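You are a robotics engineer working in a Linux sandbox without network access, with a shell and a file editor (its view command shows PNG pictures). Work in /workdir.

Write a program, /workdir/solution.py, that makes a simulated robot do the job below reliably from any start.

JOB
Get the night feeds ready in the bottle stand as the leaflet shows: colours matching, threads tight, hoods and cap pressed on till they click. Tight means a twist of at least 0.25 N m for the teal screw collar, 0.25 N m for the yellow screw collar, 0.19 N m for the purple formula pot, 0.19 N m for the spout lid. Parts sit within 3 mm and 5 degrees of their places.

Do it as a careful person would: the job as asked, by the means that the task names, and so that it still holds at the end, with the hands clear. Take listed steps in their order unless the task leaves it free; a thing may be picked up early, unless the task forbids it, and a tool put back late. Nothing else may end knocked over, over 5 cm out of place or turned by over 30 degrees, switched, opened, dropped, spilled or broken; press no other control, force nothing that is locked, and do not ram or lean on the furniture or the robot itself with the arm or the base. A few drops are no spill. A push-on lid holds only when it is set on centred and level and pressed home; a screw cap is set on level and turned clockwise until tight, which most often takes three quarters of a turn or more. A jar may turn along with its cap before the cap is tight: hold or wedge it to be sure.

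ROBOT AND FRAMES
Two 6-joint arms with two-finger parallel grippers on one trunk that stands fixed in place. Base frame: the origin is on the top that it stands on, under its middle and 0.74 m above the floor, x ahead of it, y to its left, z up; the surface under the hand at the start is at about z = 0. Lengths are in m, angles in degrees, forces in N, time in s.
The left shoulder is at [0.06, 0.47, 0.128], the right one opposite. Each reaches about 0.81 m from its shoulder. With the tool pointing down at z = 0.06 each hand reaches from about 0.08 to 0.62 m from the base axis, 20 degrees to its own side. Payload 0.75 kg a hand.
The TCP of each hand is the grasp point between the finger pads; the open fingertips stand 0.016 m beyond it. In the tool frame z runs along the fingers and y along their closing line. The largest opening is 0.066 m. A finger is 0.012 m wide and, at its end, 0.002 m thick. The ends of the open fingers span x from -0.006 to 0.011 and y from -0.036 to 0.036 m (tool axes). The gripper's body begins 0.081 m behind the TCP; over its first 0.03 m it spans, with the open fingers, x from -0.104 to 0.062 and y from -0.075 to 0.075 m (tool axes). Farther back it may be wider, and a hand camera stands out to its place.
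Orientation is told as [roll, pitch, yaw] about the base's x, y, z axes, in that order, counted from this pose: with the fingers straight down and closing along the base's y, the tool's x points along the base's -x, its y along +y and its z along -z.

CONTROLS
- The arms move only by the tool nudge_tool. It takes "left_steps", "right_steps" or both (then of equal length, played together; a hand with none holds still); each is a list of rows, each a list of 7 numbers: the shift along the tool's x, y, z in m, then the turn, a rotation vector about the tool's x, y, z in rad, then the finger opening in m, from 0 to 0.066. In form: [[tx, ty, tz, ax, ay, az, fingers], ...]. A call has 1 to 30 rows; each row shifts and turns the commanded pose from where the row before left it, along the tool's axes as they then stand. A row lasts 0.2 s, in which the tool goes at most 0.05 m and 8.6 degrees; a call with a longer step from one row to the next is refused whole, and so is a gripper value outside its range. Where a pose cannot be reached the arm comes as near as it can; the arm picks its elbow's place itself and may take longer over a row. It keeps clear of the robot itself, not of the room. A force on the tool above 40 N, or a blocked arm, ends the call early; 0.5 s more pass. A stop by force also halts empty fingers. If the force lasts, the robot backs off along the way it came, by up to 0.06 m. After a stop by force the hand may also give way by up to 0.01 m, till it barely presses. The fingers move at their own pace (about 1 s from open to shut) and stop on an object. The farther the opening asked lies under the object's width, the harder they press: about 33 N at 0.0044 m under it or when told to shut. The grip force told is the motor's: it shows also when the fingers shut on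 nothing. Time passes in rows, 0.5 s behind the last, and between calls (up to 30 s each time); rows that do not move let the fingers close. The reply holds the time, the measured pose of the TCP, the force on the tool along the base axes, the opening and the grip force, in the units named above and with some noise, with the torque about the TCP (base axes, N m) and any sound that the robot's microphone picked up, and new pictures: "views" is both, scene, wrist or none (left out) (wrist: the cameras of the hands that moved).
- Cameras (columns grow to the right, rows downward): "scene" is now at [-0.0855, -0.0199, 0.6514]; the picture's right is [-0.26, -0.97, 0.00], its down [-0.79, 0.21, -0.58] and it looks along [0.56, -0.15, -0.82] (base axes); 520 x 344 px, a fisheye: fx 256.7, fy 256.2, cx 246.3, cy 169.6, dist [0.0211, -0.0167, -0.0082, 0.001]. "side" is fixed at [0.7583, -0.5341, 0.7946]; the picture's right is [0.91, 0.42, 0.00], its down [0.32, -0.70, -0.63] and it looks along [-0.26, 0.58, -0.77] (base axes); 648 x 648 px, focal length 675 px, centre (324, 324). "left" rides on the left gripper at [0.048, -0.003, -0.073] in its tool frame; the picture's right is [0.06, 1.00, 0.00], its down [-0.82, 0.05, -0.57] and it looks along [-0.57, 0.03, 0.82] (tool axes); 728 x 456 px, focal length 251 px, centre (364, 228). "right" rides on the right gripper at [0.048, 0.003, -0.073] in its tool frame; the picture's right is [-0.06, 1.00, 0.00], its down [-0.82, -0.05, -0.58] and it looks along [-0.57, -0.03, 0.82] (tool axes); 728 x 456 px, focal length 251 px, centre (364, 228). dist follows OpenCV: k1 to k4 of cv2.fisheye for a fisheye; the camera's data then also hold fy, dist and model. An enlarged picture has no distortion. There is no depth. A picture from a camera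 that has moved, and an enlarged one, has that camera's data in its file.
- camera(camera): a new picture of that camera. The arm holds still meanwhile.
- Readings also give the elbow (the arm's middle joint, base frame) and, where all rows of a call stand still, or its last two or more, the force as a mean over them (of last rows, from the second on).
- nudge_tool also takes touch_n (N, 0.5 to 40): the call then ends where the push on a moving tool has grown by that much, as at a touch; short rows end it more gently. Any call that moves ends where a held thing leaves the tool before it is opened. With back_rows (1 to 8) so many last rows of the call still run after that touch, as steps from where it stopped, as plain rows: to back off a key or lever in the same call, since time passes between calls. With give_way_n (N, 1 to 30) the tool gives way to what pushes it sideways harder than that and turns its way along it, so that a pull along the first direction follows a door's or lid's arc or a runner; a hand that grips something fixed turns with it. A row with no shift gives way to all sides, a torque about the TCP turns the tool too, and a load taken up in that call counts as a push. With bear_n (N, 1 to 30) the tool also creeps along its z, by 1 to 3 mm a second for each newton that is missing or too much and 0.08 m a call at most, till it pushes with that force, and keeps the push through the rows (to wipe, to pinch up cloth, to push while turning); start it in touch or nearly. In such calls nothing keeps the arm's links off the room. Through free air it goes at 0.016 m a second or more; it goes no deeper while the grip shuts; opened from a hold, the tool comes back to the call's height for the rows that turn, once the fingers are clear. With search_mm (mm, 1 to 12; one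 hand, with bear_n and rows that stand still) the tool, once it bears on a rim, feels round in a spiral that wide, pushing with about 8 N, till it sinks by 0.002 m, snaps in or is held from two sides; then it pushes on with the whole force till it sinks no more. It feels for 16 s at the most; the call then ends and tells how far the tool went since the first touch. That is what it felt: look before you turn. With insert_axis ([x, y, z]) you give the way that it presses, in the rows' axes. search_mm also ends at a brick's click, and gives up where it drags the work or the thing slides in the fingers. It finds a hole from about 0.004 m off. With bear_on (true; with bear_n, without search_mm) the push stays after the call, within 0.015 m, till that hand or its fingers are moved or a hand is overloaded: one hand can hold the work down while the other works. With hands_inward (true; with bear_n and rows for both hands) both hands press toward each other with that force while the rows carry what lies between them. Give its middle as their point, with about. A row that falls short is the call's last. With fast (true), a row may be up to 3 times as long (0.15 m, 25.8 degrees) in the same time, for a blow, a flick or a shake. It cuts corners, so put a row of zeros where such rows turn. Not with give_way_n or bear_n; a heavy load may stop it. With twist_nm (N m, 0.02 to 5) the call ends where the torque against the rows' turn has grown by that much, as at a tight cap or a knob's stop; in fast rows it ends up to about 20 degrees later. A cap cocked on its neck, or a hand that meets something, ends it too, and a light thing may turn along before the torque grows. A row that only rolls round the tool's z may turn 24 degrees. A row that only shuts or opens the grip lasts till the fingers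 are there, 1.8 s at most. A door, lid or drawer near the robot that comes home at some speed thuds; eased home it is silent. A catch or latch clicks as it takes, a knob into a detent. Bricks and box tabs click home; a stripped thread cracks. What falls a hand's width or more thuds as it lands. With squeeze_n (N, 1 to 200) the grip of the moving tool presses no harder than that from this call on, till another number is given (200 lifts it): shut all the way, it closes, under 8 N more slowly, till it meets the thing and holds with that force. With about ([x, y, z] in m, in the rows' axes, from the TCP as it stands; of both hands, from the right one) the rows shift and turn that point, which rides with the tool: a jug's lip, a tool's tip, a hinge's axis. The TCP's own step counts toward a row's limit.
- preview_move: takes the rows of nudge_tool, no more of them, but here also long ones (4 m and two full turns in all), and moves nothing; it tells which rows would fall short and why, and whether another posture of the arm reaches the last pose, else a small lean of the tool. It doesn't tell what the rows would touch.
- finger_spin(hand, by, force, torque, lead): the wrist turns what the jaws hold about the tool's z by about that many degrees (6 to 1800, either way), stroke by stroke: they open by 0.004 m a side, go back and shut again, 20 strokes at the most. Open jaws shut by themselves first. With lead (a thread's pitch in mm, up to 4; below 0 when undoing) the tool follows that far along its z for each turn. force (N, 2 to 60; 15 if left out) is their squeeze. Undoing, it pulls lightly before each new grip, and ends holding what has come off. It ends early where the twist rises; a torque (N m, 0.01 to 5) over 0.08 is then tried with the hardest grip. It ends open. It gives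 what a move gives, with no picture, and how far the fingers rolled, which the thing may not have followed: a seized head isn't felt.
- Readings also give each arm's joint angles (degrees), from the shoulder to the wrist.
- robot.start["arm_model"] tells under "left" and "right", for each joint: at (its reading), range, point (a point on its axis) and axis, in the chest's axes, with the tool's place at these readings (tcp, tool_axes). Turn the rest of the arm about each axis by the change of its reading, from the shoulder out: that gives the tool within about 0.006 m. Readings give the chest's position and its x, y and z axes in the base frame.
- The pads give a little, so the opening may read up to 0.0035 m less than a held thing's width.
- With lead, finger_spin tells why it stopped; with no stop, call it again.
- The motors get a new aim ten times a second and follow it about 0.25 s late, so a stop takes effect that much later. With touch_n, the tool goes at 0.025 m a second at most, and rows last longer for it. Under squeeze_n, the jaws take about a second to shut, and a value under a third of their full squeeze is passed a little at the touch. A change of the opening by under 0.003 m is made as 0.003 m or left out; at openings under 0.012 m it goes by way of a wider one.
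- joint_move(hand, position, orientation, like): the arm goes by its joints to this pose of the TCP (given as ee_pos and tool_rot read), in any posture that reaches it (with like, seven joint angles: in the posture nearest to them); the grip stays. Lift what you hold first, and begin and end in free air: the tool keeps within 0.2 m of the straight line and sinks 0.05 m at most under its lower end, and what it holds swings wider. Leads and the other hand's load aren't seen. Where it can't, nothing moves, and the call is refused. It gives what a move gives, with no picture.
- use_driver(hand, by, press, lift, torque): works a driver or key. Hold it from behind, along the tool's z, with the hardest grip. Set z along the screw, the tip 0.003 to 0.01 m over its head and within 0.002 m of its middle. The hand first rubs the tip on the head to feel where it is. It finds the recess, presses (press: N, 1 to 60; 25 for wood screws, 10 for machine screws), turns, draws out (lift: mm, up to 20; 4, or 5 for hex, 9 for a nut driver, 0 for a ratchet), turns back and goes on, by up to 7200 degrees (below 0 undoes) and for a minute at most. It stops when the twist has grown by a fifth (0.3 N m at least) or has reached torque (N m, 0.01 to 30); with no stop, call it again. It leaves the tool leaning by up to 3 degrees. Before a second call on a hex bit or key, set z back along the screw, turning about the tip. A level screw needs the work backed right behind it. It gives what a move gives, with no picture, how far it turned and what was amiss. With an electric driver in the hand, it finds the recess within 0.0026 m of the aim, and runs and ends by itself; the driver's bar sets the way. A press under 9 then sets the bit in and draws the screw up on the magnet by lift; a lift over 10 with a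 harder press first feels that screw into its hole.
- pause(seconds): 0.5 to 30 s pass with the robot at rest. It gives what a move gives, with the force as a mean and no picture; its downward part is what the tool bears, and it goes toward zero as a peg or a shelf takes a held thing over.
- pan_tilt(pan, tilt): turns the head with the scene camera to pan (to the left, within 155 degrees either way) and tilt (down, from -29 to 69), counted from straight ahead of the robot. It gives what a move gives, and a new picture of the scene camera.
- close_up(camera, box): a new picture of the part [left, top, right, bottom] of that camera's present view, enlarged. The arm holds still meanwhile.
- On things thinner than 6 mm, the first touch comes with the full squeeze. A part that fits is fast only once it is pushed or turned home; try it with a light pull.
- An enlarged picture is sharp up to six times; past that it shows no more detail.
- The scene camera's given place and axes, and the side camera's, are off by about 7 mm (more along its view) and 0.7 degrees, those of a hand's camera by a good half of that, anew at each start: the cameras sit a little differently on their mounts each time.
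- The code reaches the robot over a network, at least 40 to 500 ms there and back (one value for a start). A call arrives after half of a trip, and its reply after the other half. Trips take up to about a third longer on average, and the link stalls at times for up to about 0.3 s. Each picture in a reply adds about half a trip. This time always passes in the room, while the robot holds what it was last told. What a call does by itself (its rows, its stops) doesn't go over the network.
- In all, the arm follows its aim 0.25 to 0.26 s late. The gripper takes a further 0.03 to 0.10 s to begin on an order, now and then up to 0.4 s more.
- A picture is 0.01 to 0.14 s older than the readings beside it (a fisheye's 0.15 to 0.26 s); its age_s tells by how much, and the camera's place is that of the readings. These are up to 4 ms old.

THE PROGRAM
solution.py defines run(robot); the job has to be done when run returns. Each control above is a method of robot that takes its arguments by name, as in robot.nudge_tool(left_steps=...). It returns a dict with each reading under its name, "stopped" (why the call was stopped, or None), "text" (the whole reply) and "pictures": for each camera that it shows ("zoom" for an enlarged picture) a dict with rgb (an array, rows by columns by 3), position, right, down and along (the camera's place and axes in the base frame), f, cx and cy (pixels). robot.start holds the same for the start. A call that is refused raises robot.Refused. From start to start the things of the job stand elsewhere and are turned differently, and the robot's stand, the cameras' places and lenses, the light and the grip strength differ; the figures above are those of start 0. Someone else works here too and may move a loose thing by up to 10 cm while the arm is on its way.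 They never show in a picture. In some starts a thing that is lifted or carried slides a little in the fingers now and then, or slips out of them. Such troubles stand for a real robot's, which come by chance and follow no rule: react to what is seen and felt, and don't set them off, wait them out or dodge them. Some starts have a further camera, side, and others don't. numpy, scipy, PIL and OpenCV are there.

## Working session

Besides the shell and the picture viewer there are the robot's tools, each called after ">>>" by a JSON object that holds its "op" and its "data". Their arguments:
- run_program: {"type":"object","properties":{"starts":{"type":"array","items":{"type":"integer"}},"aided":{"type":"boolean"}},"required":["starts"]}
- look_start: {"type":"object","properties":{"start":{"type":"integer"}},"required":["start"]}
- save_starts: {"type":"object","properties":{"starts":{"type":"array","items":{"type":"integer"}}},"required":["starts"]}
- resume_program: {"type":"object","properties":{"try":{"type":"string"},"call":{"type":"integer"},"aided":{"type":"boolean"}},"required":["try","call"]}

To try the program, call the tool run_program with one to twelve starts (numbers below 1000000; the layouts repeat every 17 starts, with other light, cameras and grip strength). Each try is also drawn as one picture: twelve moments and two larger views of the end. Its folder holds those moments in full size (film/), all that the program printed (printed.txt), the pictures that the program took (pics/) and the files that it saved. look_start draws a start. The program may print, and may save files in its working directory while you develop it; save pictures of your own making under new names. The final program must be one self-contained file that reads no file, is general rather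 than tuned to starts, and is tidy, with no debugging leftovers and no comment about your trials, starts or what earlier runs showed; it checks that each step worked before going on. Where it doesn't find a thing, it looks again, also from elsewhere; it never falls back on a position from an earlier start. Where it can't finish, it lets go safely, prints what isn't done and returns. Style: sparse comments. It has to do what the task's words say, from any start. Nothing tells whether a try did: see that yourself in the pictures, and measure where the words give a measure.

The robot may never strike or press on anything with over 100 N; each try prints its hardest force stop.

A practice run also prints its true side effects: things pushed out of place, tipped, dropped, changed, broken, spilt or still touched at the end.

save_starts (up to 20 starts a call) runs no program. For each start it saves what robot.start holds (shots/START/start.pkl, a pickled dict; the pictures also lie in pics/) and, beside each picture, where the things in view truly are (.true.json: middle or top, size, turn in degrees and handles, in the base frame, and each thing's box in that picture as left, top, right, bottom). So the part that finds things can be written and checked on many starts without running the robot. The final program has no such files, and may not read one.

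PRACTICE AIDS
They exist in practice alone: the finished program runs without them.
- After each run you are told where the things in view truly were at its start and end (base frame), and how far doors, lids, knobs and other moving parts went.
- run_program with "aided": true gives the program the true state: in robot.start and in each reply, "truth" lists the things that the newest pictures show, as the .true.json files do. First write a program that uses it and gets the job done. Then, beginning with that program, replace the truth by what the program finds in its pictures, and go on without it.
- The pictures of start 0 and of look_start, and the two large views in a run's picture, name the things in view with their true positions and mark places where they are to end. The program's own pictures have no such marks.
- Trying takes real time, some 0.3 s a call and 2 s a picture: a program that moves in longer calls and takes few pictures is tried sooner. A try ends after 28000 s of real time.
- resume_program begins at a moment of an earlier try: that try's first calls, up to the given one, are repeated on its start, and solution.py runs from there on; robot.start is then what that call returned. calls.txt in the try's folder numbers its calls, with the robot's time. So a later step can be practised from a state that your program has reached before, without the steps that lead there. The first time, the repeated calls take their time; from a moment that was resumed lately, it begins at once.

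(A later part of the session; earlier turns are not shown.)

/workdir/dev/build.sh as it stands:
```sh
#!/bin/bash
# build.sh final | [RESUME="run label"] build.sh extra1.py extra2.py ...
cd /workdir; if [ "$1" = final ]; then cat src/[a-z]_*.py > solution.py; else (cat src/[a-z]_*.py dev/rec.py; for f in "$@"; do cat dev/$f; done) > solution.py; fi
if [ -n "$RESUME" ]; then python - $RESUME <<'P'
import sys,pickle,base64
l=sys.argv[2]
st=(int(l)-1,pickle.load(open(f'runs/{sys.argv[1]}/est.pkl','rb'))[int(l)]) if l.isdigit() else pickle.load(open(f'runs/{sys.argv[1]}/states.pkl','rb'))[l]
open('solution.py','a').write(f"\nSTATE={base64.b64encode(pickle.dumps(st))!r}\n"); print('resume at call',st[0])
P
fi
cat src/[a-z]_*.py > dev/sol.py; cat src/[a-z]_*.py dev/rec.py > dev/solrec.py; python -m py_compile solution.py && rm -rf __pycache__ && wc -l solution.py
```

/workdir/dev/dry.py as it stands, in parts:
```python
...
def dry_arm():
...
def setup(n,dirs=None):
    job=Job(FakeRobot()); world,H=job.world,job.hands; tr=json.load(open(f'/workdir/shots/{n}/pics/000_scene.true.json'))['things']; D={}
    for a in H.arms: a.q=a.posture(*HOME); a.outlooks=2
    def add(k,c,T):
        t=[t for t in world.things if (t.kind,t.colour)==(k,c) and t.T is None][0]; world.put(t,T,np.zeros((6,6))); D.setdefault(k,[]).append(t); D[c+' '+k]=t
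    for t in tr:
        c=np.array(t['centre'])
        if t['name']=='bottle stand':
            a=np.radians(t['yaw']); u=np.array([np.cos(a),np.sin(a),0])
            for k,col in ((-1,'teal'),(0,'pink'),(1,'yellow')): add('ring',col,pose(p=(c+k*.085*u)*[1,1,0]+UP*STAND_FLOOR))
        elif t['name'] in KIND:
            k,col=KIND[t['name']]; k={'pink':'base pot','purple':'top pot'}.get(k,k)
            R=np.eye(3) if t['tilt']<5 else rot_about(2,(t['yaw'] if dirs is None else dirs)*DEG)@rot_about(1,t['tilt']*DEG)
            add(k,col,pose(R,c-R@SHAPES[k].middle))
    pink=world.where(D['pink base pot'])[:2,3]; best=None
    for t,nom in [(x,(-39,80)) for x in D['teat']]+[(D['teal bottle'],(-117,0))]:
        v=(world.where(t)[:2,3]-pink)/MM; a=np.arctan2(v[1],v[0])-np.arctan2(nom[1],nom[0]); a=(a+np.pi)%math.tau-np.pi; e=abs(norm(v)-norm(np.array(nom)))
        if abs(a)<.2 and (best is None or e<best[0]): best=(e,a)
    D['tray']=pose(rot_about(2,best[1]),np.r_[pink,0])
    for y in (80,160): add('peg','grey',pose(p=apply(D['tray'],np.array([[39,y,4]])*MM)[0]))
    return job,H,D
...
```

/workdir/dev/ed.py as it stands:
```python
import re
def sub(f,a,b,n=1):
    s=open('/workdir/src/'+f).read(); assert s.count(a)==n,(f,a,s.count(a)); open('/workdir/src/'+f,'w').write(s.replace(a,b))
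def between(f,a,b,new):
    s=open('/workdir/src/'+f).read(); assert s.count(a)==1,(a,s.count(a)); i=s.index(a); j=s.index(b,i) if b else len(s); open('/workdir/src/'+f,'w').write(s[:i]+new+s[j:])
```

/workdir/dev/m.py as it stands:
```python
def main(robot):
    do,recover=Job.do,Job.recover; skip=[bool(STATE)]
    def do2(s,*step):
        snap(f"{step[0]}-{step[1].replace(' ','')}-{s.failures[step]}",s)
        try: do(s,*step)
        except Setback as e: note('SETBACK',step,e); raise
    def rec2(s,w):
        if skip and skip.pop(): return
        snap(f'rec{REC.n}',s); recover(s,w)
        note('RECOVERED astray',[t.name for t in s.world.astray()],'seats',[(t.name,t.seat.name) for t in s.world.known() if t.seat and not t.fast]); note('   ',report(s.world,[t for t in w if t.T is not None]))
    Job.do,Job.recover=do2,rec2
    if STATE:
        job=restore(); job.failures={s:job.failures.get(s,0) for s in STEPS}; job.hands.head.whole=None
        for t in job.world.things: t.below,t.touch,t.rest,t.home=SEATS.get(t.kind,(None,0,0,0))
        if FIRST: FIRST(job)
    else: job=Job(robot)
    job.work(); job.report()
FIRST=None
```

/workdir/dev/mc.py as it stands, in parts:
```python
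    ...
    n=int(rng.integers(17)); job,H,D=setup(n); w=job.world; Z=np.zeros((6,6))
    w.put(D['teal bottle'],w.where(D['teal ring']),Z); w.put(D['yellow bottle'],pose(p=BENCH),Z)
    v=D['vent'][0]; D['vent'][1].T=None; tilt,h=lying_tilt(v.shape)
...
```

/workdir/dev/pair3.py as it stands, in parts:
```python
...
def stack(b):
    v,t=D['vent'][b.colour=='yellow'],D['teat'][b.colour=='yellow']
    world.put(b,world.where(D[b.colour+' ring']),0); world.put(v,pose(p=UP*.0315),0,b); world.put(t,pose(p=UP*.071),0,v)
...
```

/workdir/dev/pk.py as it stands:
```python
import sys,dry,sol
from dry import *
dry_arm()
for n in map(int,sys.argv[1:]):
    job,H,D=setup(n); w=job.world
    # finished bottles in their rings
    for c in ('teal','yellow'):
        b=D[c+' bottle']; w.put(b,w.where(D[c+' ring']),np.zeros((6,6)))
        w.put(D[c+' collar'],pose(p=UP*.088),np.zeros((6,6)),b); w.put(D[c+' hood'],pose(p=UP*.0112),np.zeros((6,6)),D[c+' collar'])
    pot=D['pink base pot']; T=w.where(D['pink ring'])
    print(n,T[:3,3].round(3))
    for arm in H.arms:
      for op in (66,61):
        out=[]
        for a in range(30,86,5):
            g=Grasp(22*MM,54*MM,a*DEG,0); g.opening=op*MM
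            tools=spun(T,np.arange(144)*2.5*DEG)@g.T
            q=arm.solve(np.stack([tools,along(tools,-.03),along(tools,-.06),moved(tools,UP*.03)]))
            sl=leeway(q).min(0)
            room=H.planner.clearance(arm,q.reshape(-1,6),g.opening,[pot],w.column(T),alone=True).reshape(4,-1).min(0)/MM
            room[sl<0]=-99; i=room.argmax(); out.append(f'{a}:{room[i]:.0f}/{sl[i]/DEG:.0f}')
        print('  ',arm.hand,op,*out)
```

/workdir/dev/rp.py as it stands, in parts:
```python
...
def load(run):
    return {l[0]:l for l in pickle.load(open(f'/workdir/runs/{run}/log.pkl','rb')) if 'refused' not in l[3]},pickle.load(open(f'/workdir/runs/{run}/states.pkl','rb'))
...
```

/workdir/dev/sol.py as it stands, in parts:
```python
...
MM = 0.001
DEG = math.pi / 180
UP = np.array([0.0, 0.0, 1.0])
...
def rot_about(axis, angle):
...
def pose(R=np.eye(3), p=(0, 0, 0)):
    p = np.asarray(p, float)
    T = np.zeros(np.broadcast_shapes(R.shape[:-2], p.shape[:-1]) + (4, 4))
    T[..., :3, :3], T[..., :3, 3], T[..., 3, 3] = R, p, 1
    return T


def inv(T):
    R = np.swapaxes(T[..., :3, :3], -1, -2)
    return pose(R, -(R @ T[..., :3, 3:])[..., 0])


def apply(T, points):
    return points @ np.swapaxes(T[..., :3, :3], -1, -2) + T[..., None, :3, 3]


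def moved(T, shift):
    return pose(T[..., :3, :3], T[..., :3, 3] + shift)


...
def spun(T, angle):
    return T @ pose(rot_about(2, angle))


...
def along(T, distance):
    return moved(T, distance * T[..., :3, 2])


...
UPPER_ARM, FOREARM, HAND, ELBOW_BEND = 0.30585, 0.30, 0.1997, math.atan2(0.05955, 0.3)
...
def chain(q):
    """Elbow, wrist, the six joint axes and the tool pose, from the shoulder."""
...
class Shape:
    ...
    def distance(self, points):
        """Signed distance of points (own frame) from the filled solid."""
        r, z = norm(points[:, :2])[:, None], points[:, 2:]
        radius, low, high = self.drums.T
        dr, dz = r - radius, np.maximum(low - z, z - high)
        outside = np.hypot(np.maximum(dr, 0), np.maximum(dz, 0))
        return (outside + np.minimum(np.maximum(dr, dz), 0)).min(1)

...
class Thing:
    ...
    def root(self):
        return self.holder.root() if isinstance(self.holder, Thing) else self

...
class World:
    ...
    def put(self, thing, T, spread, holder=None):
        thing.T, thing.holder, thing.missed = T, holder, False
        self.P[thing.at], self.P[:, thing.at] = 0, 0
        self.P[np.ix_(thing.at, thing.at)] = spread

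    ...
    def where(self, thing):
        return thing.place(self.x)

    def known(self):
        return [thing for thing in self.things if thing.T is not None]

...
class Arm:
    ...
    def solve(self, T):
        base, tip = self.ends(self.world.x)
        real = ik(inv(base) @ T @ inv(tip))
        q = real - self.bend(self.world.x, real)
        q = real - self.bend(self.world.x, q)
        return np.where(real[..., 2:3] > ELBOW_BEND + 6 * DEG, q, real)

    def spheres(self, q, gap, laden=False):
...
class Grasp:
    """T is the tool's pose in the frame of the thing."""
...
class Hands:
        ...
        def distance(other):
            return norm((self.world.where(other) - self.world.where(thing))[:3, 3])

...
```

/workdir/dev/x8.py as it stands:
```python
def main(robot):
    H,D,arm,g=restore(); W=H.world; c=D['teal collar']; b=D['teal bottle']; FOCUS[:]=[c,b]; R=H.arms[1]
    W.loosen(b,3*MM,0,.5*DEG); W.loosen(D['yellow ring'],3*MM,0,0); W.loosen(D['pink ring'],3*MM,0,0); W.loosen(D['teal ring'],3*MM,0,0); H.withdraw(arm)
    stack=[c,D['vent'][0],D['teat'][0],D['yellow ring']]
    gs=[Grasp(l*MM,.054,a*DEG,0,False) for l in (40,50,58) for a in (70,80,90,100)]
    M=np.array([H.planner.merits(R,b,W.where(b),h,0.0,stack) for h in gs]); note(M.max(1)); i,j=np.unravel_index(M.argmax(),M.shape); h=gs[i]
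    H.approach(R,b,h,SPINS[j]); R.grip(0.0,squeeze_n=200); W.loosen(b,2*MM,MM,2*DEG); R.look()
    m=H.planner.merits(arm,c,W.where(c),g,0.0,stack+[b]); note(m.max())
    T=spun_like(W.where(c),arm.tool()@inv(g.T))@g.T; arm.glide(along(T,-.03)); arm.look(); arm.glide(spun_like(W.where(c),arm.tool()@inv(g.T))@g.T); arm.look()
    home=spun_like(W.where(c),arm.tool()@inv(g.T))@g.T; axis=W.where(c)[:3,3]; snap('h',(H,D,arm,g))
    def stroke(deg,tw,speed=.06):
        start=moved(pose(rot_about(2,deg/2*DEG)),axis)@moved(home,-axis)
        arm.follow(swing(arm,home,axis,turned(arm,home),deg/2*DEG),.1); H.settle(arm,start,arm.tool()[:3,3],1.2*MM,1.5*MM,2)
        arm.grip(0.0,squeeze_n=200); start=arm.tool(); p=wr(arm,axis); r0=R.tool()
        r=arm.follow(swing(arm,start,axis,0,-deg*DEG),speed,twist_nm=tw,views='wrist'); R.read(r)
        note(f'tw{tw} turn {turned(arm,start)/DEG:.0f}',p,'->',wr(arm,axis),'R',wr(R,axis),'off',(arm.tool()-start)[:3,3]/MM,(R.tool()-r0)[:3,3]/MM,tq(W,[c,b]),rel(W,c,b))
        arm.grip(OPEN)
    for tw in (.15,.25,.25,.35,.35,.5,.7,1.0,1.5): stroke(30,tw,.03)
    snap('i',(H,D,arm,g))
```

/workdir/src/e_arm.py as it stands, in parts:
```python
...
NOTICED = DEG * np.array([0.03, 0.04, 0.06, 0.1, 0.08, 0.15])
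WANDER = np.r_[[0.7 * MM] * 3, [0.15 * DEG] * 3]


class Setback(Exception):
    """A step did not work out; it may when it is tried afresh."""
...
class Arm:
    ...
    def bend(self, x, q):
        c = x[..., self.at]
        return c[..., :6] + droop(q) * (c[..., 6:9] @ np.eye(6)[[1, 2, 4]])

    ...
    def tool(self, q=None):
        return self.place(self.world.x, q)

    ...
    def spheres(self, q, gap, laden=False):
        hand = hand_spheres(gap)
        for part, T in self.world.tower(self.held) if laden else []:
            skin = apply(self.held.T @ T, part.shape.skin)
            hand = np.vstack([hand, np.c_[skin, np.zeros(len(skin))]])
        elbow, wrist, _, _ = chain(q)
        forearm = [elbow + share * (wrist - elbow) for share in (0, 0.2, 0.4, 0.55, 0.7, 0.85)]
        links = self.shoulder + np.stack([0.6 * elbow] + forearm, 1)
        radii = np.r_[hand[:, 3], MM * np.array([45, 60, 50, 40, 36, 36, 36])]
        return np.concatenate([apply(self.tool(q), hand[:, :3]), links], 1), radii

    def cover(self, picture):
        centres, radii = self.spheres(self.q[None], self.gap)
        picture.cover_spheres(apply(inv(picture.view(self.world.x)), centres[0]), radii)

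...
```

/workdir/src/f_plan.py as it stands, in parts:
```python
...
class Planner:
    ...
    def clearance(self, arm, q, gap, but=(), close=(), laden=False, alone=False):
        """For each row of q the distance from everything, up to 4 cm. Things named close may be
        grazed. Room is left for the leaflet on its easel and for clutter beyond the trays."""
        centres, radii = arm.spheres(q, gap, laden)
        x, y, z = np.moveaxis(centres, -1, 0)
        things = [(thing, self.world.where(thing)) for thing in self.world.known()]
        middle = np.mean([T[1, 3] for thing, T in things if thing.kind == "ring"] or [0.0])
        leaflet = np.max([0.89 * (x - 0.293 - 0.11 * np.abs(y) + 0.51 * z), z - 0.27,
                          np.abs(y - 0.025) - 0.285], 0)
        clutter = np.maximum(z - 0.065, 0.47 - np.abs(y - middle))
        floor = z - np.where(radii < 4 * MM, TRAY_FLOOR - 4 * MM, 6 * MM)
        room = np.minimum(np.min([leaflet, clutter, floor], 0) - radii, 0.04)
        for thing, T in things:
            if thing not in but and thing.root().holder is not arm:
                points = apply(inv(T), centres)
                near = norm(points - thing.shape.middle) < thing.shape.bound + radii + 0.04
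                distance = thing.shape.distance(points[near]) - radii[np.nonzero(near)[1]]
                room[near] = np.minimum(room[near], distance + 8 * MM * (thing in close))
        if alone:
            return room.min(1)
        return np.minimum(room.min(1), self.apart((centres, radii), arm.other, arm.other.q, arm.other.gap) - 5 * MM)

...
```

View /workdir/runs/028_start11/film/11_1866s.png

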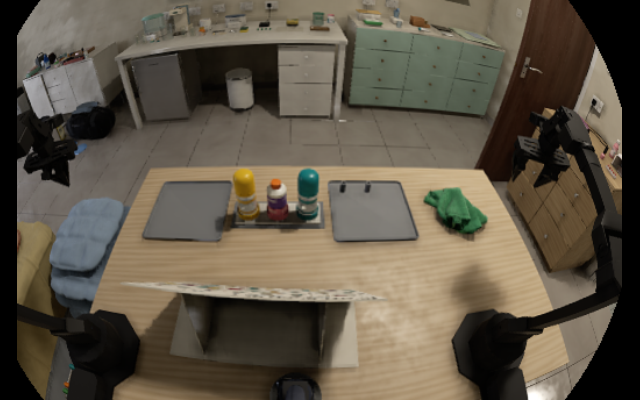

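View /workdir/runs/028_start11/film.png

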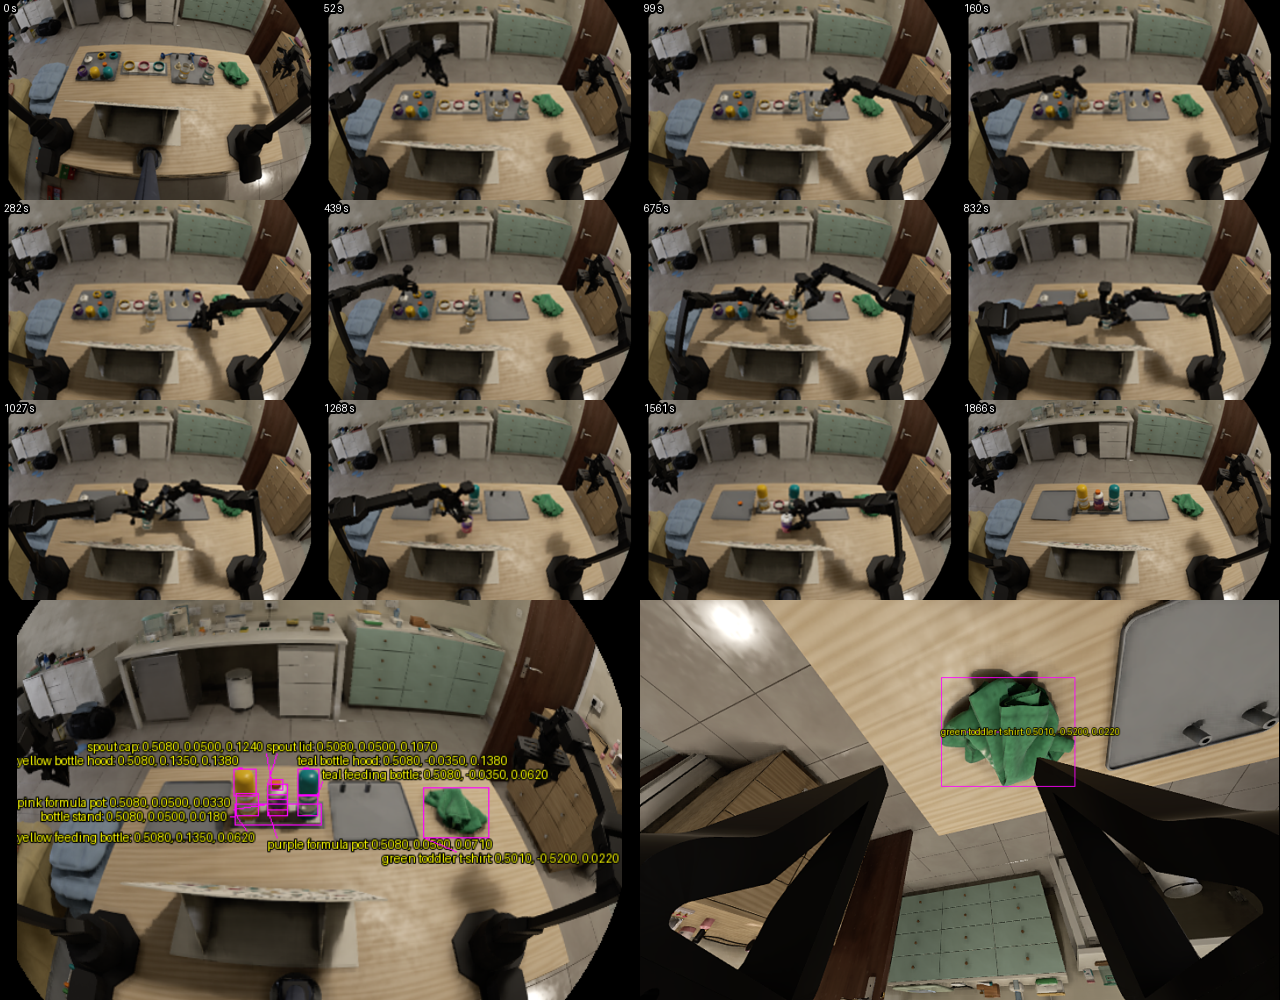

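```bash
cd /workdir; cp -r src src_ctx7; cd dev; python - <<'E'
from ed import *
sub('e_arm.py','''        elbow, wrist, _, _ = chain(q)
        forearm = [elbow + share * (wrist - elbow) for share in (0, 0.2, 0.4, 0.55, 0.7, 0.85)]
        links = self.shoulder + np.stack([0.6 * elbow] + forearm, 1)
        radii = np.r_[hand[:, 3], MM * np.array([45, 60, 50, 40, 36, 36, 36])]
''','''        elbow, wrist, axes, _ = chain(q + self.bend(self.world.x, q))
        forearm = [elbow + share * (wrist - elbow) + aside * axes[:, 2] for share, aside in FOREARM_SPHERES]
        links = self.shoulder + np.stack([0.6 * elbow] + forearm, 1)
        radii = np.r_[hand[:, 3], 45 * MM, [36 * MM] * len(forearm)]
''')
sub('e_arm.py','''WANDER = np.r_[[0.7 * MM] * 3, [0.15 * DEG] * 3]
''','''WANDER = np.r_[[0.7 * MM] * 3, [0.15 * DEG] * 3]
FOREARM_SPHERES = [(0, -0.022), (0, 0.022), (0.14, -0.022), (0.14, 0.022), (0.28, 0), (0.42, 0), (0.56, 0),
                   (0.7, 0), (0.85, 0)]
''')
E
./build.sh m.py; python pk.py 0 4 5 7 9 12 | grep -v right; python pk2.py 0 | head -3
```

```text
2115 solution.py
0 [0.509 0.038 0.012]
   left 66 30:-5/20 35:-3/22 40:-3/24 45:-2/25 50:-3/26 55:-4/23 60:-5/21 65:-7/6 70:-14/0 75:-22/9 80:-23/7 85:-22/5
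   left 61 30:-4/21 35:-2/23 40:-1/24 45:-1/25 50:-2/23 55:-3/20 60:-4/19 65:-5/6 70:-14/0 75:-22/9 80:-23/7 85:-22/5
4 [0.533 0.042 0.012]
   left 66 30:-4/17 35:-3/19 40:-4/22 45:-1/23 50:-2/24 55:-1/24 60:-1/22 65:-2/14 70:-6/4 75:-19/0 80:-23/10 85:-22/5
   left 61 30:-3/18 35:-1/20 40:-2/23 45:-1/24 50:0/25 55:0/21 60:0/22 65:-1/14 70:-6/4 75:-19/0 80:-23/10 85:-22/5
5 [0.533 0.04  0.012]
   left 66 30:-8/15 35:-6/18 40:-7/21 45:-6/22 50:-5/22 55:-6/22 60:-5/23 65:-7/21 70:-9/4 75:-20/1 80:-24/10 85:-23/6
   left 61 30:-8/15 35:-6/18 40:-6/21 45:-4/22 50:-4/23 55:-4/23 60:-5/24 65:-6/21 70:-7/4 75:-20/1 80:-24/10 85:-23/6
7 [0.508 0.05  0.012]
   left 66 30:-4/22 35:-2/23 40:-1/25 45:-1/25 50:-2/27 55:-3/24 60:-4/23 65:-7/7 70:-15/2 75:-22/9 80:-23/3 85:-22/8
   left 61 30:-4/23 35:-0/24 40:-1/25 45:1/26 50:-1/27 55:-0/24 60:-2/23 65:-5/7 70:-15/2 75:-22/9 80:-23/3 85:-22/8
9 [0.513 0.054 0.012]
   left 66 30:-3/23 35:-2/25 40:-0/26 45:2/27 50:1/24 55:1/21 60:0/20 65:-2/6 70:-13/1 75:-22/6 80:-23/4 85:-22/2
   left 61 30:-1/23 35:1/25 40:2/26 45:4/27 50:2/24 55:2/21 60:1/20 65:-1/2 70:-13/1 75:-22/6 80:-23/4 85:-22/2
12 [0.508 0.05  0.012]
   left 66 30:-4/22 35:-2/23 40:-1/25 45:-1/25 50:-2/27 55:-3/24 60:-4/23 65:-7/7 70:-15/2 75:-22/9 80:-23/3 85:-22/8
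   left 61 30:-4/23 35:-0/24 40:-1/25 45:1/26 50:-1/27 55:-0/24 60:-2/23 65:-5/7 70:-15/2 75:-22/9 80:-23/3 85:-22/8
0 40 355.0 ['leaflet -2.8 pose0 sph0', 'pink ring 3.3 pose0 sph[  7. -34.  14.   1.]', 'teal bottle 3.5 pose0 sph[ -9. -50. -36.  12.]', 'yellow bottle -0.8 pose0 sph[ -9.  50. -36.  12.]', 'teal collar 3.1 pose3 sph[ -9. -50. -36.  12.]', 'yellow collar -1.0 pose3 sph[ -9.  50. -36.  12.]', 'teal hood 2.5 pose3 sph[ -9. -50. -36.  12.]', 'yellow hood -1.8 pose3 sph[ -9.  50. -36.  12.]']
0 45 352.5 ['leaflet -1.2 pose0 sph0', 'pink ring 3.3 pose0 sph[  7. -34.  14.   1.]', 'teal bottle 7.8 pose0 sph[ -9. -50. -36.  12.]', 'yellow bottle -1.1 pose0 sph[ -9.  50. -36.  12.]', 'teal collar 7.1 pose3 sph[ -9. -50. -36.  12.]', 'yellow collar -1.8 pose3 sph[ -9.  50. -36.  12.]', 'teal hood 6.8 pose3 sph[ -9. -50. -36.  12.]', 'yellow hood -2.1 pose3 sph[ -9.  50. -36.  12.]']
0 50 350.0 ['leaflet -2.3 pose0 sph3', 'pink ring 3.3 pose0 sph[  7. -34.  14.   1.]', 'yellow bottle -1.6 pose0 sph[ -9.  50. -36.  12.]', 'yellow collar -2.3 pose3 sph[ -9.  50. -36.  12.]', 'yellow hood -2.6 pose3 sph[ -9.  50. -36.  12.]']
```

```bash
cd /workdir/dev; python - <<'E'
from ed import *
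sub('e_arm.py','''        elbow, wrist, axes, _ = chain(q + self.bend(self.world.x, q))
        forearm = [elbow + share * (wrist - elbow) + aside * axes[:, 2] for share, aside in FOREARM_SPHERES]
        links = self.shoulder + np.stack([0.6 * elbow] + forearm, 1)
        radii = np.r_[hand[:, 3], 45 * MM, [36 * MM] * len(forearm)]
''','''        elbow, wrist, axes, _ = chain(q + self.bend(self.world.x, q))
        upper = elbow - math.tan(ELBOW_BEND) * np.cross(axes[:, 2], elbow)
        links = [share * upper for share in (0.45, 0.65, 0.85)]
        links += [elbow + share * (wrist - elbow) + aside * axes[:, 2] for share, aside in FOREARM_SPHERES]
        radii = np.r_[hand[:, 3], [36 * MM] * len(links)]
''')
sub('e_arm.py','''centres = 0''','''''') if 0 else None
sub('e_arm.py','''apply(self.tool(q), hand[:, :3]), links], 1)''','''apply(self.tool(q), hand[:, :3]), self.shoulder + np.stack(links, 1)], 1)''')
sub('f_plan.py','''        leaflet = np.max([0.89 * (x - 0.293 - 0.11 * np.abs(y) + 0.51 * z), z - 0.27,
                          np.abs(y - 0.025) - 0.285], 0)
''','''        front = np.maximum(0.89 * (x - 0.293 - 0.11 * np.abs(y) + 0.51 * z), z - 0.27)
        leaflet = np.hypot(np.maximum(front, 0), np.maximum(np.abs(y - 0.025) - 0.285, 0))
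''')
E
./build.sh m.py; python pk.py 0 4 5 7 9 6 | grep -v right; python pk2.py 0 5| grep " 4[05] "; cat fing2.py | head -40; grep -n "FINGER_OUTLINE" -A4 ../src/c_vision.py | head -30
```

```text
2116 solution.py
0 [0.509 0.038 0.012]
   left 66 30:-5/20 35:-3/22 40:-1/23 45:-0/24 50:-3/26 55:-4/23 60:-5/21 65:-7/6 70:-14/0 75:-22/9 80:-23/7 85:-22/5
   left 61 30:-4/21 35:-2/23 40:1/24 45:0/24 50:-2/23 55:-3/20 60:-4/19 65:-5/6 70:-14/0 75:-22/9 80:-23/7 85:-22/5
4 [0.533 0.042 0.012]
   left 66 30:-4/17 35:-3/19 40:-4/22 45:-1/23 50:0/24 55:1/24 60:-1/22 65:-2/14 70:-6/4 75:-19/0 80:-23/10 85:-22/5
   left 61 30:-2/17 35:-1/20 40:-2/23 45:1/23 50:2/24 55:2/24 60:0/22 65:-1/14 70:-6/4 75:-19/0 80:-23/10 85:-22/5
5 [0.533 0.04  0.012]
   left 66 30:-9/16 35:-6/18 40:-7/21 45:-6/22 50:-5/22 55:-4/22 60:-5/23 65:-7/21 70:-9/4 75:-20/1 80:-24/10 85:-23/6
   left 61 30:-9/16 35:-4/18 40:-6/21 45:-4/22 50:-3/22 55:-2/22 60:-4/23 65:-6/21 70:-7/4 75:-20/1 80:-24/10 85:-23/6
7 [0.508 0.05  0.012]
   left 66 30:-4/22 35:-1/23 40:0/24 45:0/25 50:-2/27 55:-3/24 60:-4/23 65:-7/7 70:-15/2 75:-22/9 80:-23/3 85:-22/8
   left 61 30:-4/23 35:-0/23 40:2/24 45:1/25 50:-1/27 55:-0/24 60:-2/23 65:-5/7 70:-15/2 75:-22/9 80:-23/3 85:-22/8
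9 [0.513 0.054 0.012]
   left 66 30:-3/23 35:-2/25 40:-0/26 45:2/27 50:1/24 55:1/21 60:0/20 65:-2/6 70:-13/1 75:-22/6 80:-23/4 85:-22/2
   left 61 30:-1/23 35:1/25 40:2/26 45:4/27 50:2/24 55:2/21 60:1/20 65:-1/2 70:-13/1 75:-22/6 80:-23/4 85:-22/2
6 [0.515 0.041 0.012]
   left 66 30:-6/18 35:-7/22 40:-5/22 45:-3/22 50:-4/24 55:-6/25 60:-8/23 65:-10/14 70:-14/4 75:-22/13 80:-23/11 85:-22/9
   left 61 30:-5/18 35:-5/22 40:-3/22 45:-2/23 50:-2/25 55:-5/25 60:-7/23 65:-9/14 70:-14/4 75:-22/13 80:-23/11 85:-22/9
0 40 357.5 ['leaflet -0.6 pose0 sph3', 'pink ring 3.3 pose0 sph[  7. -34.  14.   1.]', 'teal bottle 1.6 pose0 sph[ -9. -50. -36.  12.]', 'yellow bottle 0.9 pose0 sph[ -9.  50. -36.  12.]', 'teal collar 1.3 pose3 sph[ -9. -50. -36.  12.]', 'yellow collar 0.6 pose3 sph[ -9.  50. -36.  12.]', 'teal hood 0.6 pose3 sph[ -9. -50. -36.  12.]', 'yellow hood -0.1 pose3 sph[ -9.  50. -36.  12.]']
0 45 355.0 ['leaflet 0.2 pose0 sph5', 'pink ring 3.3 pose0 sph[  7. -34.  14.   1.]', 'teal bottle 5.6 pose0 sph[ -9. -50. -36.  12.]', 'yellow bottle 0.7 pose0 sph[ -9.  50. -36.  12.]', 'teal collar 4.9 pose3 sph[ -9. -50. -36.  12.]', 'yellow collar 0.1 pose3 sph[ -9.  50. -36.  12.]', 'teal hood 4.6 pose3 sph[ -9. -50. -36.  12.]', 'yellow hood -0.3 pose3 sph[ -9.  50. -36.  12.]']
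5 40 355.0 ['leaflet -5.5 pose0 sph3', 'pink ring 3.3 pose0 sph[  7. -34.  14.   1.]', 'yellow bottle -5.5 pose0 sph[ -9.  50. -36.  12.]', 'yellow collar -6.3 pose0 sph[-15.  51. -52.  12.]', 'yellow hood -6.6 pose3 sph[-15.  51. -52.  12.]']
5 45 355.0 ['leaflet -4.4 pose0 sph3', 'pink ring 3.3 pose0 sph[  7. -34.  14.   1.]', 'yellow bottle -5.2 pose0 sph[ -9.  50. -36.  12.]', 'yellow collar -5.8 pose3 sph[ -9.  50. -36.  12.]', 'yellow hood -6.2 pose3 sph[ -9.  50. -36.  12.]']
src=open('fing.py').read().split("M=M0.copy(); sig")[0]; exec(src)
M=np.array([[16.84, 23.05, -30.0], [7.46, 3.3, 16.08], [7.46, 0.04, 16.08], [-1.93, 0.02, 16.08], [-25.32, 6.54, -48.0]]); sig=np.array([2.5,2.5,4]+[.3]*3)
ims=[]
for n,p,N,g in W:
    if n[:2] not in('s7','s9'): continue
    x=np.zeros(6)
    for L in(30,20,10,5,3,2):
        e=edges(p,mount(N,x),M,g,L); x=least_squares(lambda d:np.r_[res(p,mount(N,d),M,g,e)/max(L/4,.5),d/sig],x,loss='soft_l1').x
    print(n,g,x.round(2),(mount(N,x)[:3,3]*1000).round(2),np.median(np.abs(res(p,mount(N,x),M,g,e))).round(2),p.f)
    im=(255*(p.rgb[...,::-1]/255.)**.6).astype(np.uint8); im=cv2.resize(im,None,fx=2,fy=2)
    for q in proj(p,mount(N,x),samples(M,g)[0]): cv2.circle(im,tuple((q*2+.5).astype(int)),1,(0,0,255),-1)
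    ims.append(im[280:700,350:1100])
from plot import grid; grid(ims[::3],2,'m.png')
4:FINGER_OUTLINE = MM * np.array([[16.8, 23, -30], [7.5, 3.3, 16.1], [7.5, 0, 16.1], [-1.9, 0, 16.1],
5-                                [-25.3, 6.5, -48]])
6:FINGER_HULL = np.vstack([FINGER_OUTLINE, MM * np.array([
7-    [32, 7, -48], [32, 32, -48], [-27, 7, -52], [-27, 32, -52], [25, 8, -68], [25, 32, -68],
8-    [-20, 8, -72], [-20, 32, -72]])])
9-
10-
--
108:    for side, corners in zip((-1, 1), fingers(FINGER_OUTLINE, gap)):
109-        for a, count, end in ((0, 24, 0.95), (2, 6, 0.85), (3, 24, 0.7)):
110-            edge = corners[a + 1] - corners[a]
111-            points.append(corners[a] + np.linspace(0.1, end, count)[:, None] * edge)
112-            tangents.append(np.tile(-side * edge, (count, 1)))
```

```bash
cd /workdir/dev; python - <<'E'
from ed import *
sub('e_arm.py','''FOREARM_SPHERES = [(0, -0.022), (0, 0.022), (0.14, -0.022), (0.14, 0.022), (0.28, 0), (0.42, 0), (0.56, 0),
                   (0.7, 0), (0.85, 0)]
''','''''')
between('e_arm.py','        elbow, wrist, axes, _ = chain(q + self.bend','    def cover(','''        elbow, wrist, axes, _ = chain(q + self.bend(self.world.x, q))
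        upper, forearm = elbow - math.tan(ELBOW_BEND) * np.cross(axes[:, 2], elbow), wrist - elbow
        links = [(share * upper, 0.03) for share in (0.45, 0.62, 0.8, 0.97)]
        links += [(elbow + share * forearm + aside * axes[:, 2], 0.029)
                  for share in (0, 0.13) for aside in (-0.028, 0, 0.028)]
        links += [(elbow + share * forearm, 0.036) for share in (0.28, 0.42, 0.56, 0.7, 0.85)]
        centres, radii = zip(*links)
        return (np.concatenate([apply(self.tool(q), hand[:, :3]), self.shoulder + np.stack(centres, 1)], 1),
                np.r_[hand[:, 3], radii])

''')
E
sed -n '/def spheres/,/def arrive/p' ../src/e_arm.py; ./build.sh m.py; python pk.py 0 4 5 7 9 6 | grep -v right; cat ed.py
```

```text
    def spheres(self, q, gap, laden=False):
        hand = hand_spheres(gap)
        for part, T in self.world.tower(self.held) if laden else []:
            skin = apply(self.held.T @ T, part.shape.skin)
            hand = np.vstack([hand, np.c_[skin, np.zeros(len(skin))]])
        elbow, wrist, axes, _ = chain(q + self.bend(self.world.x, q))
        upper, forearm = elbow - math.tan(ELBOW_BEND) * np.cross(axes[:, 2], elbow), wrist - elbow
        links = [(share * upper, 0.03) for share in (0.45, 0.62, 0.8, 0.97)]
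        links += [(elbow + share * forearm + aside * axes[:, 2], 0.029)
                  for share in (0, 0.13) for aside in (-0.028, 0, 0.028)]
        links += [(elbow + share * forearm, 0.036) for share in (0.28, 0.42, 0.56, 0.7, 0.85)]
        centres, radii = zip(*links)
        return (np.concatenate([apply(self.tool(q), hand[:, :3]), self.shoulder + np.stack(centres, 1)], 1),
                np.r_[hand[:, 3], radii])

    def cover(self, picture):
        centres, radii = self.spheres(self.q[None], self.gap)
        picture.cover_spheres(apply(inv(picture.view(self.world.x)), centres[0]), radii)

    def arrive(self, q):
2117 solution.py
0 [0.509 0.038 0.012]
   left 66 30:-3/20 35:-2/21 40:-0/23 45:1/23 50:-1/26 55:-1/25 60:-2/26 65:-5/10 70:-14/0 75:-22/9 80:-23/7 85:-22/5
   left 61 30:-2/20 35:1/21 40:2/23 45:2/24 50:1/26 55:1/25 60:0/24 65:-5/10 70:-14/0 75:-22/9 80:-23/7 85:-22/5
4 [0.533 0.042 0.012]
   left 66 30:-4/17 35:-2/18 40:-1/21 45:1/22 50:2/23 55:2/24 60:1/24 65:-1/17 70:-5/4 75:-13/0 80:-23/10 85:-22/5
   left 61 30:-1/17 35:-0/18 40:-0/22 45:3/22 50:4/23 55:3/24 60:1/22 65:0/14 70:-5/4 75:-13/0 80:-23/10 85:-22/5
5 [0.533 0.04  0.012]
   left 66 30:-9/16 35:-5/17 40:-5/19 45:-5/21 50:-4/21 55:-2/21 60:-3/22 65:-6/22 70:-7/8 75:-13/1 80:-24/10 85:-23/6
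   left 61 30:-9/16 35:-3/17 40:-4/20 45:-2/21 50:-1/21 55:-0/21 60:-3/23 65:-4/21 70:-7/4 75:-13/1 80:-24/10 85:-23/6
7 [0.508 0.05  0.012]
   left 66 30:-3/21 35:-1/23 40:0/24 45:1/24 50:1/26 55:2/26 60:-1/26 65:-7/7 70:-15/2 75:-22/9 80:-23/3 85:-22/8
   left 61 30:-0/21 35:1/23 40:2/24 45:2/25 50:2/27 55:2/26 60:-1/26 65:-5/7 70:-15/2 75:-22/9 80:-23/3 85:-22/8
9 [0.513 0.054 0.012]
   left 66 30:-3/23 35:-2/25 40:-0/26 45:2/27 50:4/27 55:5/26 60:3/23 65:-2/6 70:-13/1 75:-22/6 80:-23/4 85:-22/2
   left 61 30:-1/23 35:1/25 40:2/26 45:4/27 50:6/27 55:6/24 60:3/23 65:-1/2 70:-13/1 75:-22/6 80:-23/4 85:-22/2
6 [0.515 0.041 0.012]
   left 66 30:-4/17 35:-5/20 40:-4/21 45:-1/21 50:-3/24 55:-5/24 60:-6/25 65:-8/17 70:-14/4 75:-22/13 80:-23/11 85:-22/9
   left 61 30:-3/17 35:-3/21 40:-1/21 45:-0/22 50:-2/24 55:-3/25 60:-4/26 65:-7/14 70:-14/4 75:-22/13 80:-23/11 85:-22/9
import re
def sub(f,a,b,n=1):
    s=open('/workdir/src/'+f).read(); assert s.count(a)==n,(f,a,s.count(a)); open('/workdir/src/'+f,'w').write(s.replace(a,b))
def between(f,a,b,new):
    s=open('/workdir/src/'+f).read(); assert s.count(a)==1,(a,s.count(a)); i=s.index(a); j=s.index(b,i) if b else len(s); open('/workdir/src/'+f,'w').write(s[:i]+new+s[j:])
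```

```bash
cd /workdir; diff -rq src src_ctx7; cd dev; cat > pk3.py <<'E'
import sys,dry,sol
from dry import *
dry_arm()
for n in range(17):
    job,H,D=setup(n); w=job.world
    tr=json.load(open(f'/workdir/shots/{n}/pics/000_scene.true.json'))['things']
    L=[t for t in tr if 'leaflet' in t['name']]
    if not L:
        try: L=[t for t in json.load(open(f'/workdir/shots/{n}/pics/000_side.true.json'))['things'] if 'leaflet' in t['name']]
        except Exception: pass
    for c in ('teal','yellow'):
        b=D[c+' bottle']; w.put(b,w.where(D[c+' ring']),np.zeros((6,6)))
        w.put(D[c+' collar'],pose(p=UP*.088),np.zeros((6,6)),b); w.put(D[c+' hood'],pose(p=UP*.0112),np.zeros((6,6)),D[c+' collar'])
    v=(w.where(D['yellow ring'])-w.where(D['teal ring']))[:2,3]; yaw=np.arctan2(v[1],v[0])-np.pi/2
    pot=D['pink base pot']; T=spun(w.where(D['pink ring']),yaw); arm=H.arms[0]; out=[]
    for a in (40,45,50,55):
      for sp in (0,-7.5):
        if sp and a<50: continue
        g=Grasp(22*MM,54*MM,a*DEG,0); g.opening=.061
        tools=spun(T,sp*DEG)@g.T
        q=arm.solve(np.stack([tools,along(tools,-.03),along(tools,-.06),moved(tools,UP*.03)]))
        c,r=arm.spheres(q,g.opening); x,y,z=np.moveaxis(c,-1,0)
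        front=np.maximum(0.89*(x-0.293-0.11*np.abs(y)+0.51*z),z-0.27); keep=(np.hypot(np.maximum(front,0),np.maximum(np.abs(y-0.025)-0.285,0))-r).min()
        real=np.nan
        if L:
            p=apply(inv(pose(rot_about(2,(L[0]['yaw']-90)*DEG),np.r_[L[0]['centre'][:2],0])),c); x,y,z=np.moveaxis(p,-1,0)
            front=np.maximum(0.89*(x-0.0965+0.51*z),z-0.265); real=(np.hypot(np.maximum(front,0),np.maximum(np.abs(y)-0.21,0))-r).min()
        bot=min((t.shape.distance(apply(inv(w.where(t)),c).reshape(-1,3)).reshape(c.shape[:2])-r).min() for t in w.known() if t.kind in('bottle','collar','hood') and t.root().kind=='bottle')
        out.append(f'{a}/{sp:.0f}: b{bot/MM:.1f} k{keep/MM:.0f} r{real/MM:.0f}')
    print(n,f'{yaw/DEG:3.0f}',' | '.join(out))
E
python pk3.py
```

```text
Files src/e_arm.py and src_ctx7/e_arm.py differ
Files src/f_plan.py and src_ctx7/f_plan.py differ
0  -2 40/0: b2.5 k6 r22 | 45/0: b4.2 k1 r18 | 50/0: b6.1 k-5 r15 | 50/-8: b0.1 k4 r27 | 55/0: b8.2 k-9 r13 | 55/-8: b1.6 k1 r25
1   0 40/0: b2.5 k7 r36 | 45/0: b4.2 k1 r30 | 50/0: b6.1 k-3 r27 | 50/-8: b0.1 k8 r37 | 55/0: b8.2 k-6 r21 | 55/-8: b1.6 k5 r32
2   0 40/0: b2.5 k7 r52 | 45/0: b4.2 k1 r47 | 50/0: b6.1 k-3 r42 | 50/-8: b0.1 k8 r53 | 55/0: b8.2 k-6 r35 | 55/-8: b1.6 k5 r47
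3   2 40/0: b2.5 k7 r13 | 45/0: b4.2 k1 r16 | 50/0: b6.1 k-4 r16 | 50/-8: b0.1 k5 r19 | 55/0: b8.2 k-9 r11 | 55/-8: b1.6 k3 r15
4  -3 40/0: b2.5 k-3 r20 | 45/0: b4.2 k1 r17 | 50/0: b6.1 k3 r14 | 50/-8: b0.1 k10 r20 | 55/0: b8.2 k0 r11 | 55/-8: b1.6 k5 r20
5   7 40/0: b2.5 k-13 r38 | 45/0: b4.2 k-13 r32 | 50/0: b6.1 k-17 r27 | 50/-8: b0.1 k-4 r38 | 55/0: b8.2 k-21 r21 | 55/-8: b1.6 k-4 r35
6   6 40/0: b2.5 k-11 r53 | 45/0: b4.2 k-8 r45 | 50/0: b6.1 k-7 r38 | 50/-8: b0.1 k-2 r52 | 55/0: b8.2 k-11 r30 | 55/-8: b1.6 k-7 r47
7   0 40/0: b2.5 k7 r65 | 45/0: b4.2 k1 r58 | 50/0: b6.1 k-3 r51 | 50/-8: b0.1 k8 r64 | 55/0: b8.2 k-6 r43 | 55/-8: b1.6 k5 r57
8  -1 40/0: b2.5 k7 rnan | 45/0: b4.2 k4 rnan | 50/0: b6.1 k-1 rnan | 50/-8: b0.1 k5 rnan | 55/0: b8.2 k-6 rnan | 55/-8: b1.6 k3 rnan
9  -7 40/0: b2.5 k12 r48 | 45/0: b4.2 k8 r47 | 50/0: b6.1 k7 r43 | 50/-8: b0.1 k15 r50 | 55/0: b8.2 k5 r38 | 55/-8: b1.6 k13 r45
10   0 40/0: b2.5 k7 r31 | 45/0: b4.2 k1 r27 | 50/0: b6.1 k-3 r23 | 50/-8: b0.1 k8 r31 | 55/0: b8.2 k-6 r17 | 55/-8: b1.6 k5 r28
11   0 40/0: b2.5 k7 rnan | 45/0: b4.2 k1 rnan | 50/0: b6.1 k-3 rnan | 50/-8: b0.1 k8 rnan | 55/0: b8.2 k-6 rnan | 55/-8: b1.6 k5 rnan
12   0 40/0: b2.5 k7 r23 | 45/0: b4.2 k1 r20 | 50/0: b6.1 k-3 r20 | 50/-8: b0.1 k8 r31 | 55/0: b8.2 k-6 r16 | 55/-8: b1.6 k5 r27
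13  -3 40/0: b2.5 k10 rnan | 45/0: b4.2 k4 rnan | 50/0: b6.1 k2 rnan | 50/-8: b0.1 k11 rnan | 55/0: b8.2 k-1 rnan | 55/-8: b1.6 k9 rnan
14   0 40/0: b2.5 k7 r63 | 45/0: b4.2 k1 r57 | 50/0: b6.1 k-3 r52 | 50/-8: b0.1 k8 r60 | 55/0: b8.2 k-6 r40 | 55/-8: b1.6 k5 r49
15   0 40/0: b2.5 k6 r92 | 45/0: b4.2 k9 r88 | 50/0: b6.1 k5 r82 | 50/-8: b0.1 k9 r94 | 55/0: b8.2 k0 r73 | 55/-8: b1.6 k4 r82
16  -3 40/0: b2.5 k27 r38 | 45/0: b4.2 k25 r33 | 50/0: b6.1 k18 r30 | 50/-8: b0.1 k19 r37 | 55/0: b8.2 k8 r24 | 55/-8: b1.6 k9 r31
```

```bash
cd /workdir/dev; cat logs.py | head -50; sed -n 1,100p ../src/c_vision.py; ls ../runs/028_start11/pics | head -8
```

```text
import pickle,cv2,numpy as np
def load(run):
    log=pickle.load(open(f'/workdir/runs/{run}/log.pkl','rb'))
    for l in log:
        for p in l[3].get('pictures',{}).values(): p['rgb']=cv2.imdecode(p['rgb'],1)
    return log
def bgr(p): return np.ascontiguousarray(p['rgb'][...,::-1])
from geom import *
KIND={'teal feeding bottle':('bottle','teal'),'yellow feeding bottle':('bottle','yellow'),'vent tube':('vent','blue'),'silicone teat':('teat','cream'),'pink formula pot':('pink','pink'),
 'purple formula pot':('purple','purple'),'teal screw collar':('collar','teal'),'yellow screw collar':('collar','yellow'),'teal bottle hood':('hood','teal'),'yellow bottle hood':('hood','yellow'),'spout lid':('lid','white'),'spout cap':('cap','orange')}
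def truth_world(truth,SH,pitch=0.08,lying=False):
    W=[]
    for t in truth:
        if t['name']=='bottle stand':
            a=np.radians(t['yaw']); u=np.array([np.cos(a),np.sin(a),0]); c=np.array(t['centre']); c[2]=t['foot_top_z'][0]
            for k,col in((-1,'teal'),(0,'pink'),(1,'yellow')): W.append((SH['ring'],col,pose(None,c+k*pitch*u)))
        elif t['name'] in KIND and t['tilt']<3:
            k,col=KIND[t['name']]; c=np.array(t['centre']); c[2]=t['foot_top_z'][0]; W.append((SH[k],col,pose(None,c)))
    return W
# ---------------------------------------------------------------- pictures

# One finger in the tool frame, y counted from its half of the opening.
FINGER_OUTLINE = MM * np.array([[16.8, 23, -30], [7.5, 3.3, 16.1], [7.5, 0, 16.1], [-1.9, 0, 16.1],
                                [-25.3, 6.5, -48]])
FINGER_HULL = np.vstack([FINGER_OUTLINE, MM * np.array([
    [32, 7, -48], [32, 32, -48], [-27, 7, -52], [-27, 32, -52], [25, 8, -68], [25, 32, -68],
    [-20, 8, -72], [-20, 32, -72]])])


def fingers(points, gap):
    return [(points + [0, gap / 2, 0]) * [1, side, 1] for side in (-1, 1)]


def ramp(x):
    return np.clip(x + 0.5, 0, 1)


class Picture:
    def __init__(self, data, camera):
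        self.camera = camera
        self.f = float(data["f"])
        self.centre = np.array([data["cx"], data["cy"]], float) - 0.5
        u, _, vt = np.linalg.svd(np.array([data["right"], data["down"], data["along"]], float).T)
        self.told = pose(u @ vt, data["position"])
        self.image = cv2.GaussianBlur((data["rgb"] * camera.balance).astype(np.float32), (0, 0), 0.7)
        self.hsv = cv2.cvtColor(cv2.GaussianBlur(self.image, (0, 0), 0.6), cv2.COLOR_RGB2HSV)
        self.size = np.array(self.image.shape[1::-1])
        self.covered = np.zeros(self.image.shape[:2], np.float32)
        self.veil = self.covered + 9
        self.mount, self.gap, self.maps = np.eye(4), 0.0, {}

    def view(self, x):
        return self.camera.view(x, self.told)

    def project(self, points):
        return self.centre + self.f * points[..., :2] / np.maximum(points[..., 2:], 2 * MM)

    def rays(self, uv):
        return np.concatenate([(uv - self.centre) / self.f, np.ones(uv.shape[:-1] + (1,))], -1)

    def inside(self, uv, margin=0):
        return np.all((uv >= margin) & (uv <= self.size - 1 - margin), -1)

    def sample(self, layer, uv):
        if not len(uv):
            return np.zeros(uv.shape[:-1] + layer.shape[2:])
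        flat = uv.astype(np.float32).reshape(len(uv), -1, 2)
        found = cv2.remap(layer, flat, None, cv2.INTER_LINEAR, borderMode=cv2.BORDER_REPLICATE)
        return found.reshape(uv.shape[:-1] + layer.shape[2:])

    def likeness(self, colour):
        """How well each pixel matches the colour, from 0 to 1."""
        if colour not in self.maps:
            hue, width, s0, s1, v0, v1 = COLOURS[colour]
            h, s, v = np.moveaxis(self.hsv, -1, 0)
            self.maps[colour] = (ramp((width - np.abs((h - hue + 180) % 360 - 180)) / (0.35 * width))
                                 * ramp((s - s0) / 0.1) * ramp((s1 - s) / 0.1)
                                 * ramp((v - v0) / 20) * ramp((v1 - v) / 20)).astype(np.float32)
        return self.maps[colour]

    def cover_fingers(self, mount, gap):
        self.mount, self.gap = mount, gap
        for hull in fingers(FINGER_HULL, gap):
            uv = np.clip(self.project(apply(inv(mount), hull)), -9999, 9999).astype(np.int32)
            cv2.fillConvexPoly(self.covered, cv2.convexHull(uv), 1.0)
        self.covered = cv2.dilate(self.covered, np.ones((7, 7)))

    def cover_spheres(self, centres, radii):
        """Notes how far away these spheres (camera frame) block the view."""
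        for i in np.argsort(-centres[:, 2]):
            if centres[i, 2] > radii[i] + 0.01:
                size = self.f * (radii[i] + 2 * MM) * norm(centres[i]) / centres[i, 2] ** 2
                cv2.circle(self.veil, self.project(centres[i]).astype(int).tolist(), int(size), centres[i, 2], -1)

    def hidden(self, points):
        uv, between = self.project(points), np.abs(apply(self.mount, points)[:, 1]) < self.gap / 2 - 2 * MM
        return (self.sample(self.covered, uv) > 0.5) & ~between | (self.sample(self.veil, uv) < points[:, 2])

    def pixel_rates(self, points, normals):
        """Pixels gained along the normals for a shift of the points (camera frame)."""
        depth = points[:, 2:]
        return self.f / depth * np.c_[normals, -(normals * points[:, :2]).sum(1) / depth[:, 0]]

    def normals(self, points, tangents):
        t = unit(self.project(points + 1e-4 * tangents) - self.project(points))
        return np.c_[t[:, 1], -t[:, 0]]


def white_balance(pictures):
    """Gains that make the trays, the least coloured part of the work area, a grey of 110."""
    grid = np.mgrid[0.36:0.65:0.005, -0.42:0.46:0.005, 0:1].reshape(3, -1).T
    pixels = []
    for picture in pictures:
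        points = apply(inv(picture.told), grid)
        uv = picture.project(points)
        uv = uv[picture.inside(uv) & (points[:, 2] > 0.05) & (norm(points) < 1.1)]
        pixels.append(picture.sample(picture.image, uv)[picture.sample(picture.covered, uv) < 0.5])
    pixels = np.vstack(pixels)
    pixels = pixels[pixels.max(1) > 0.45 * np.median(pixels.max(1))]
000_left.json
000_left.png
000_right.json
000_right.png
000_scene.json
000_scene.png
000_side.json
000_side.png
```

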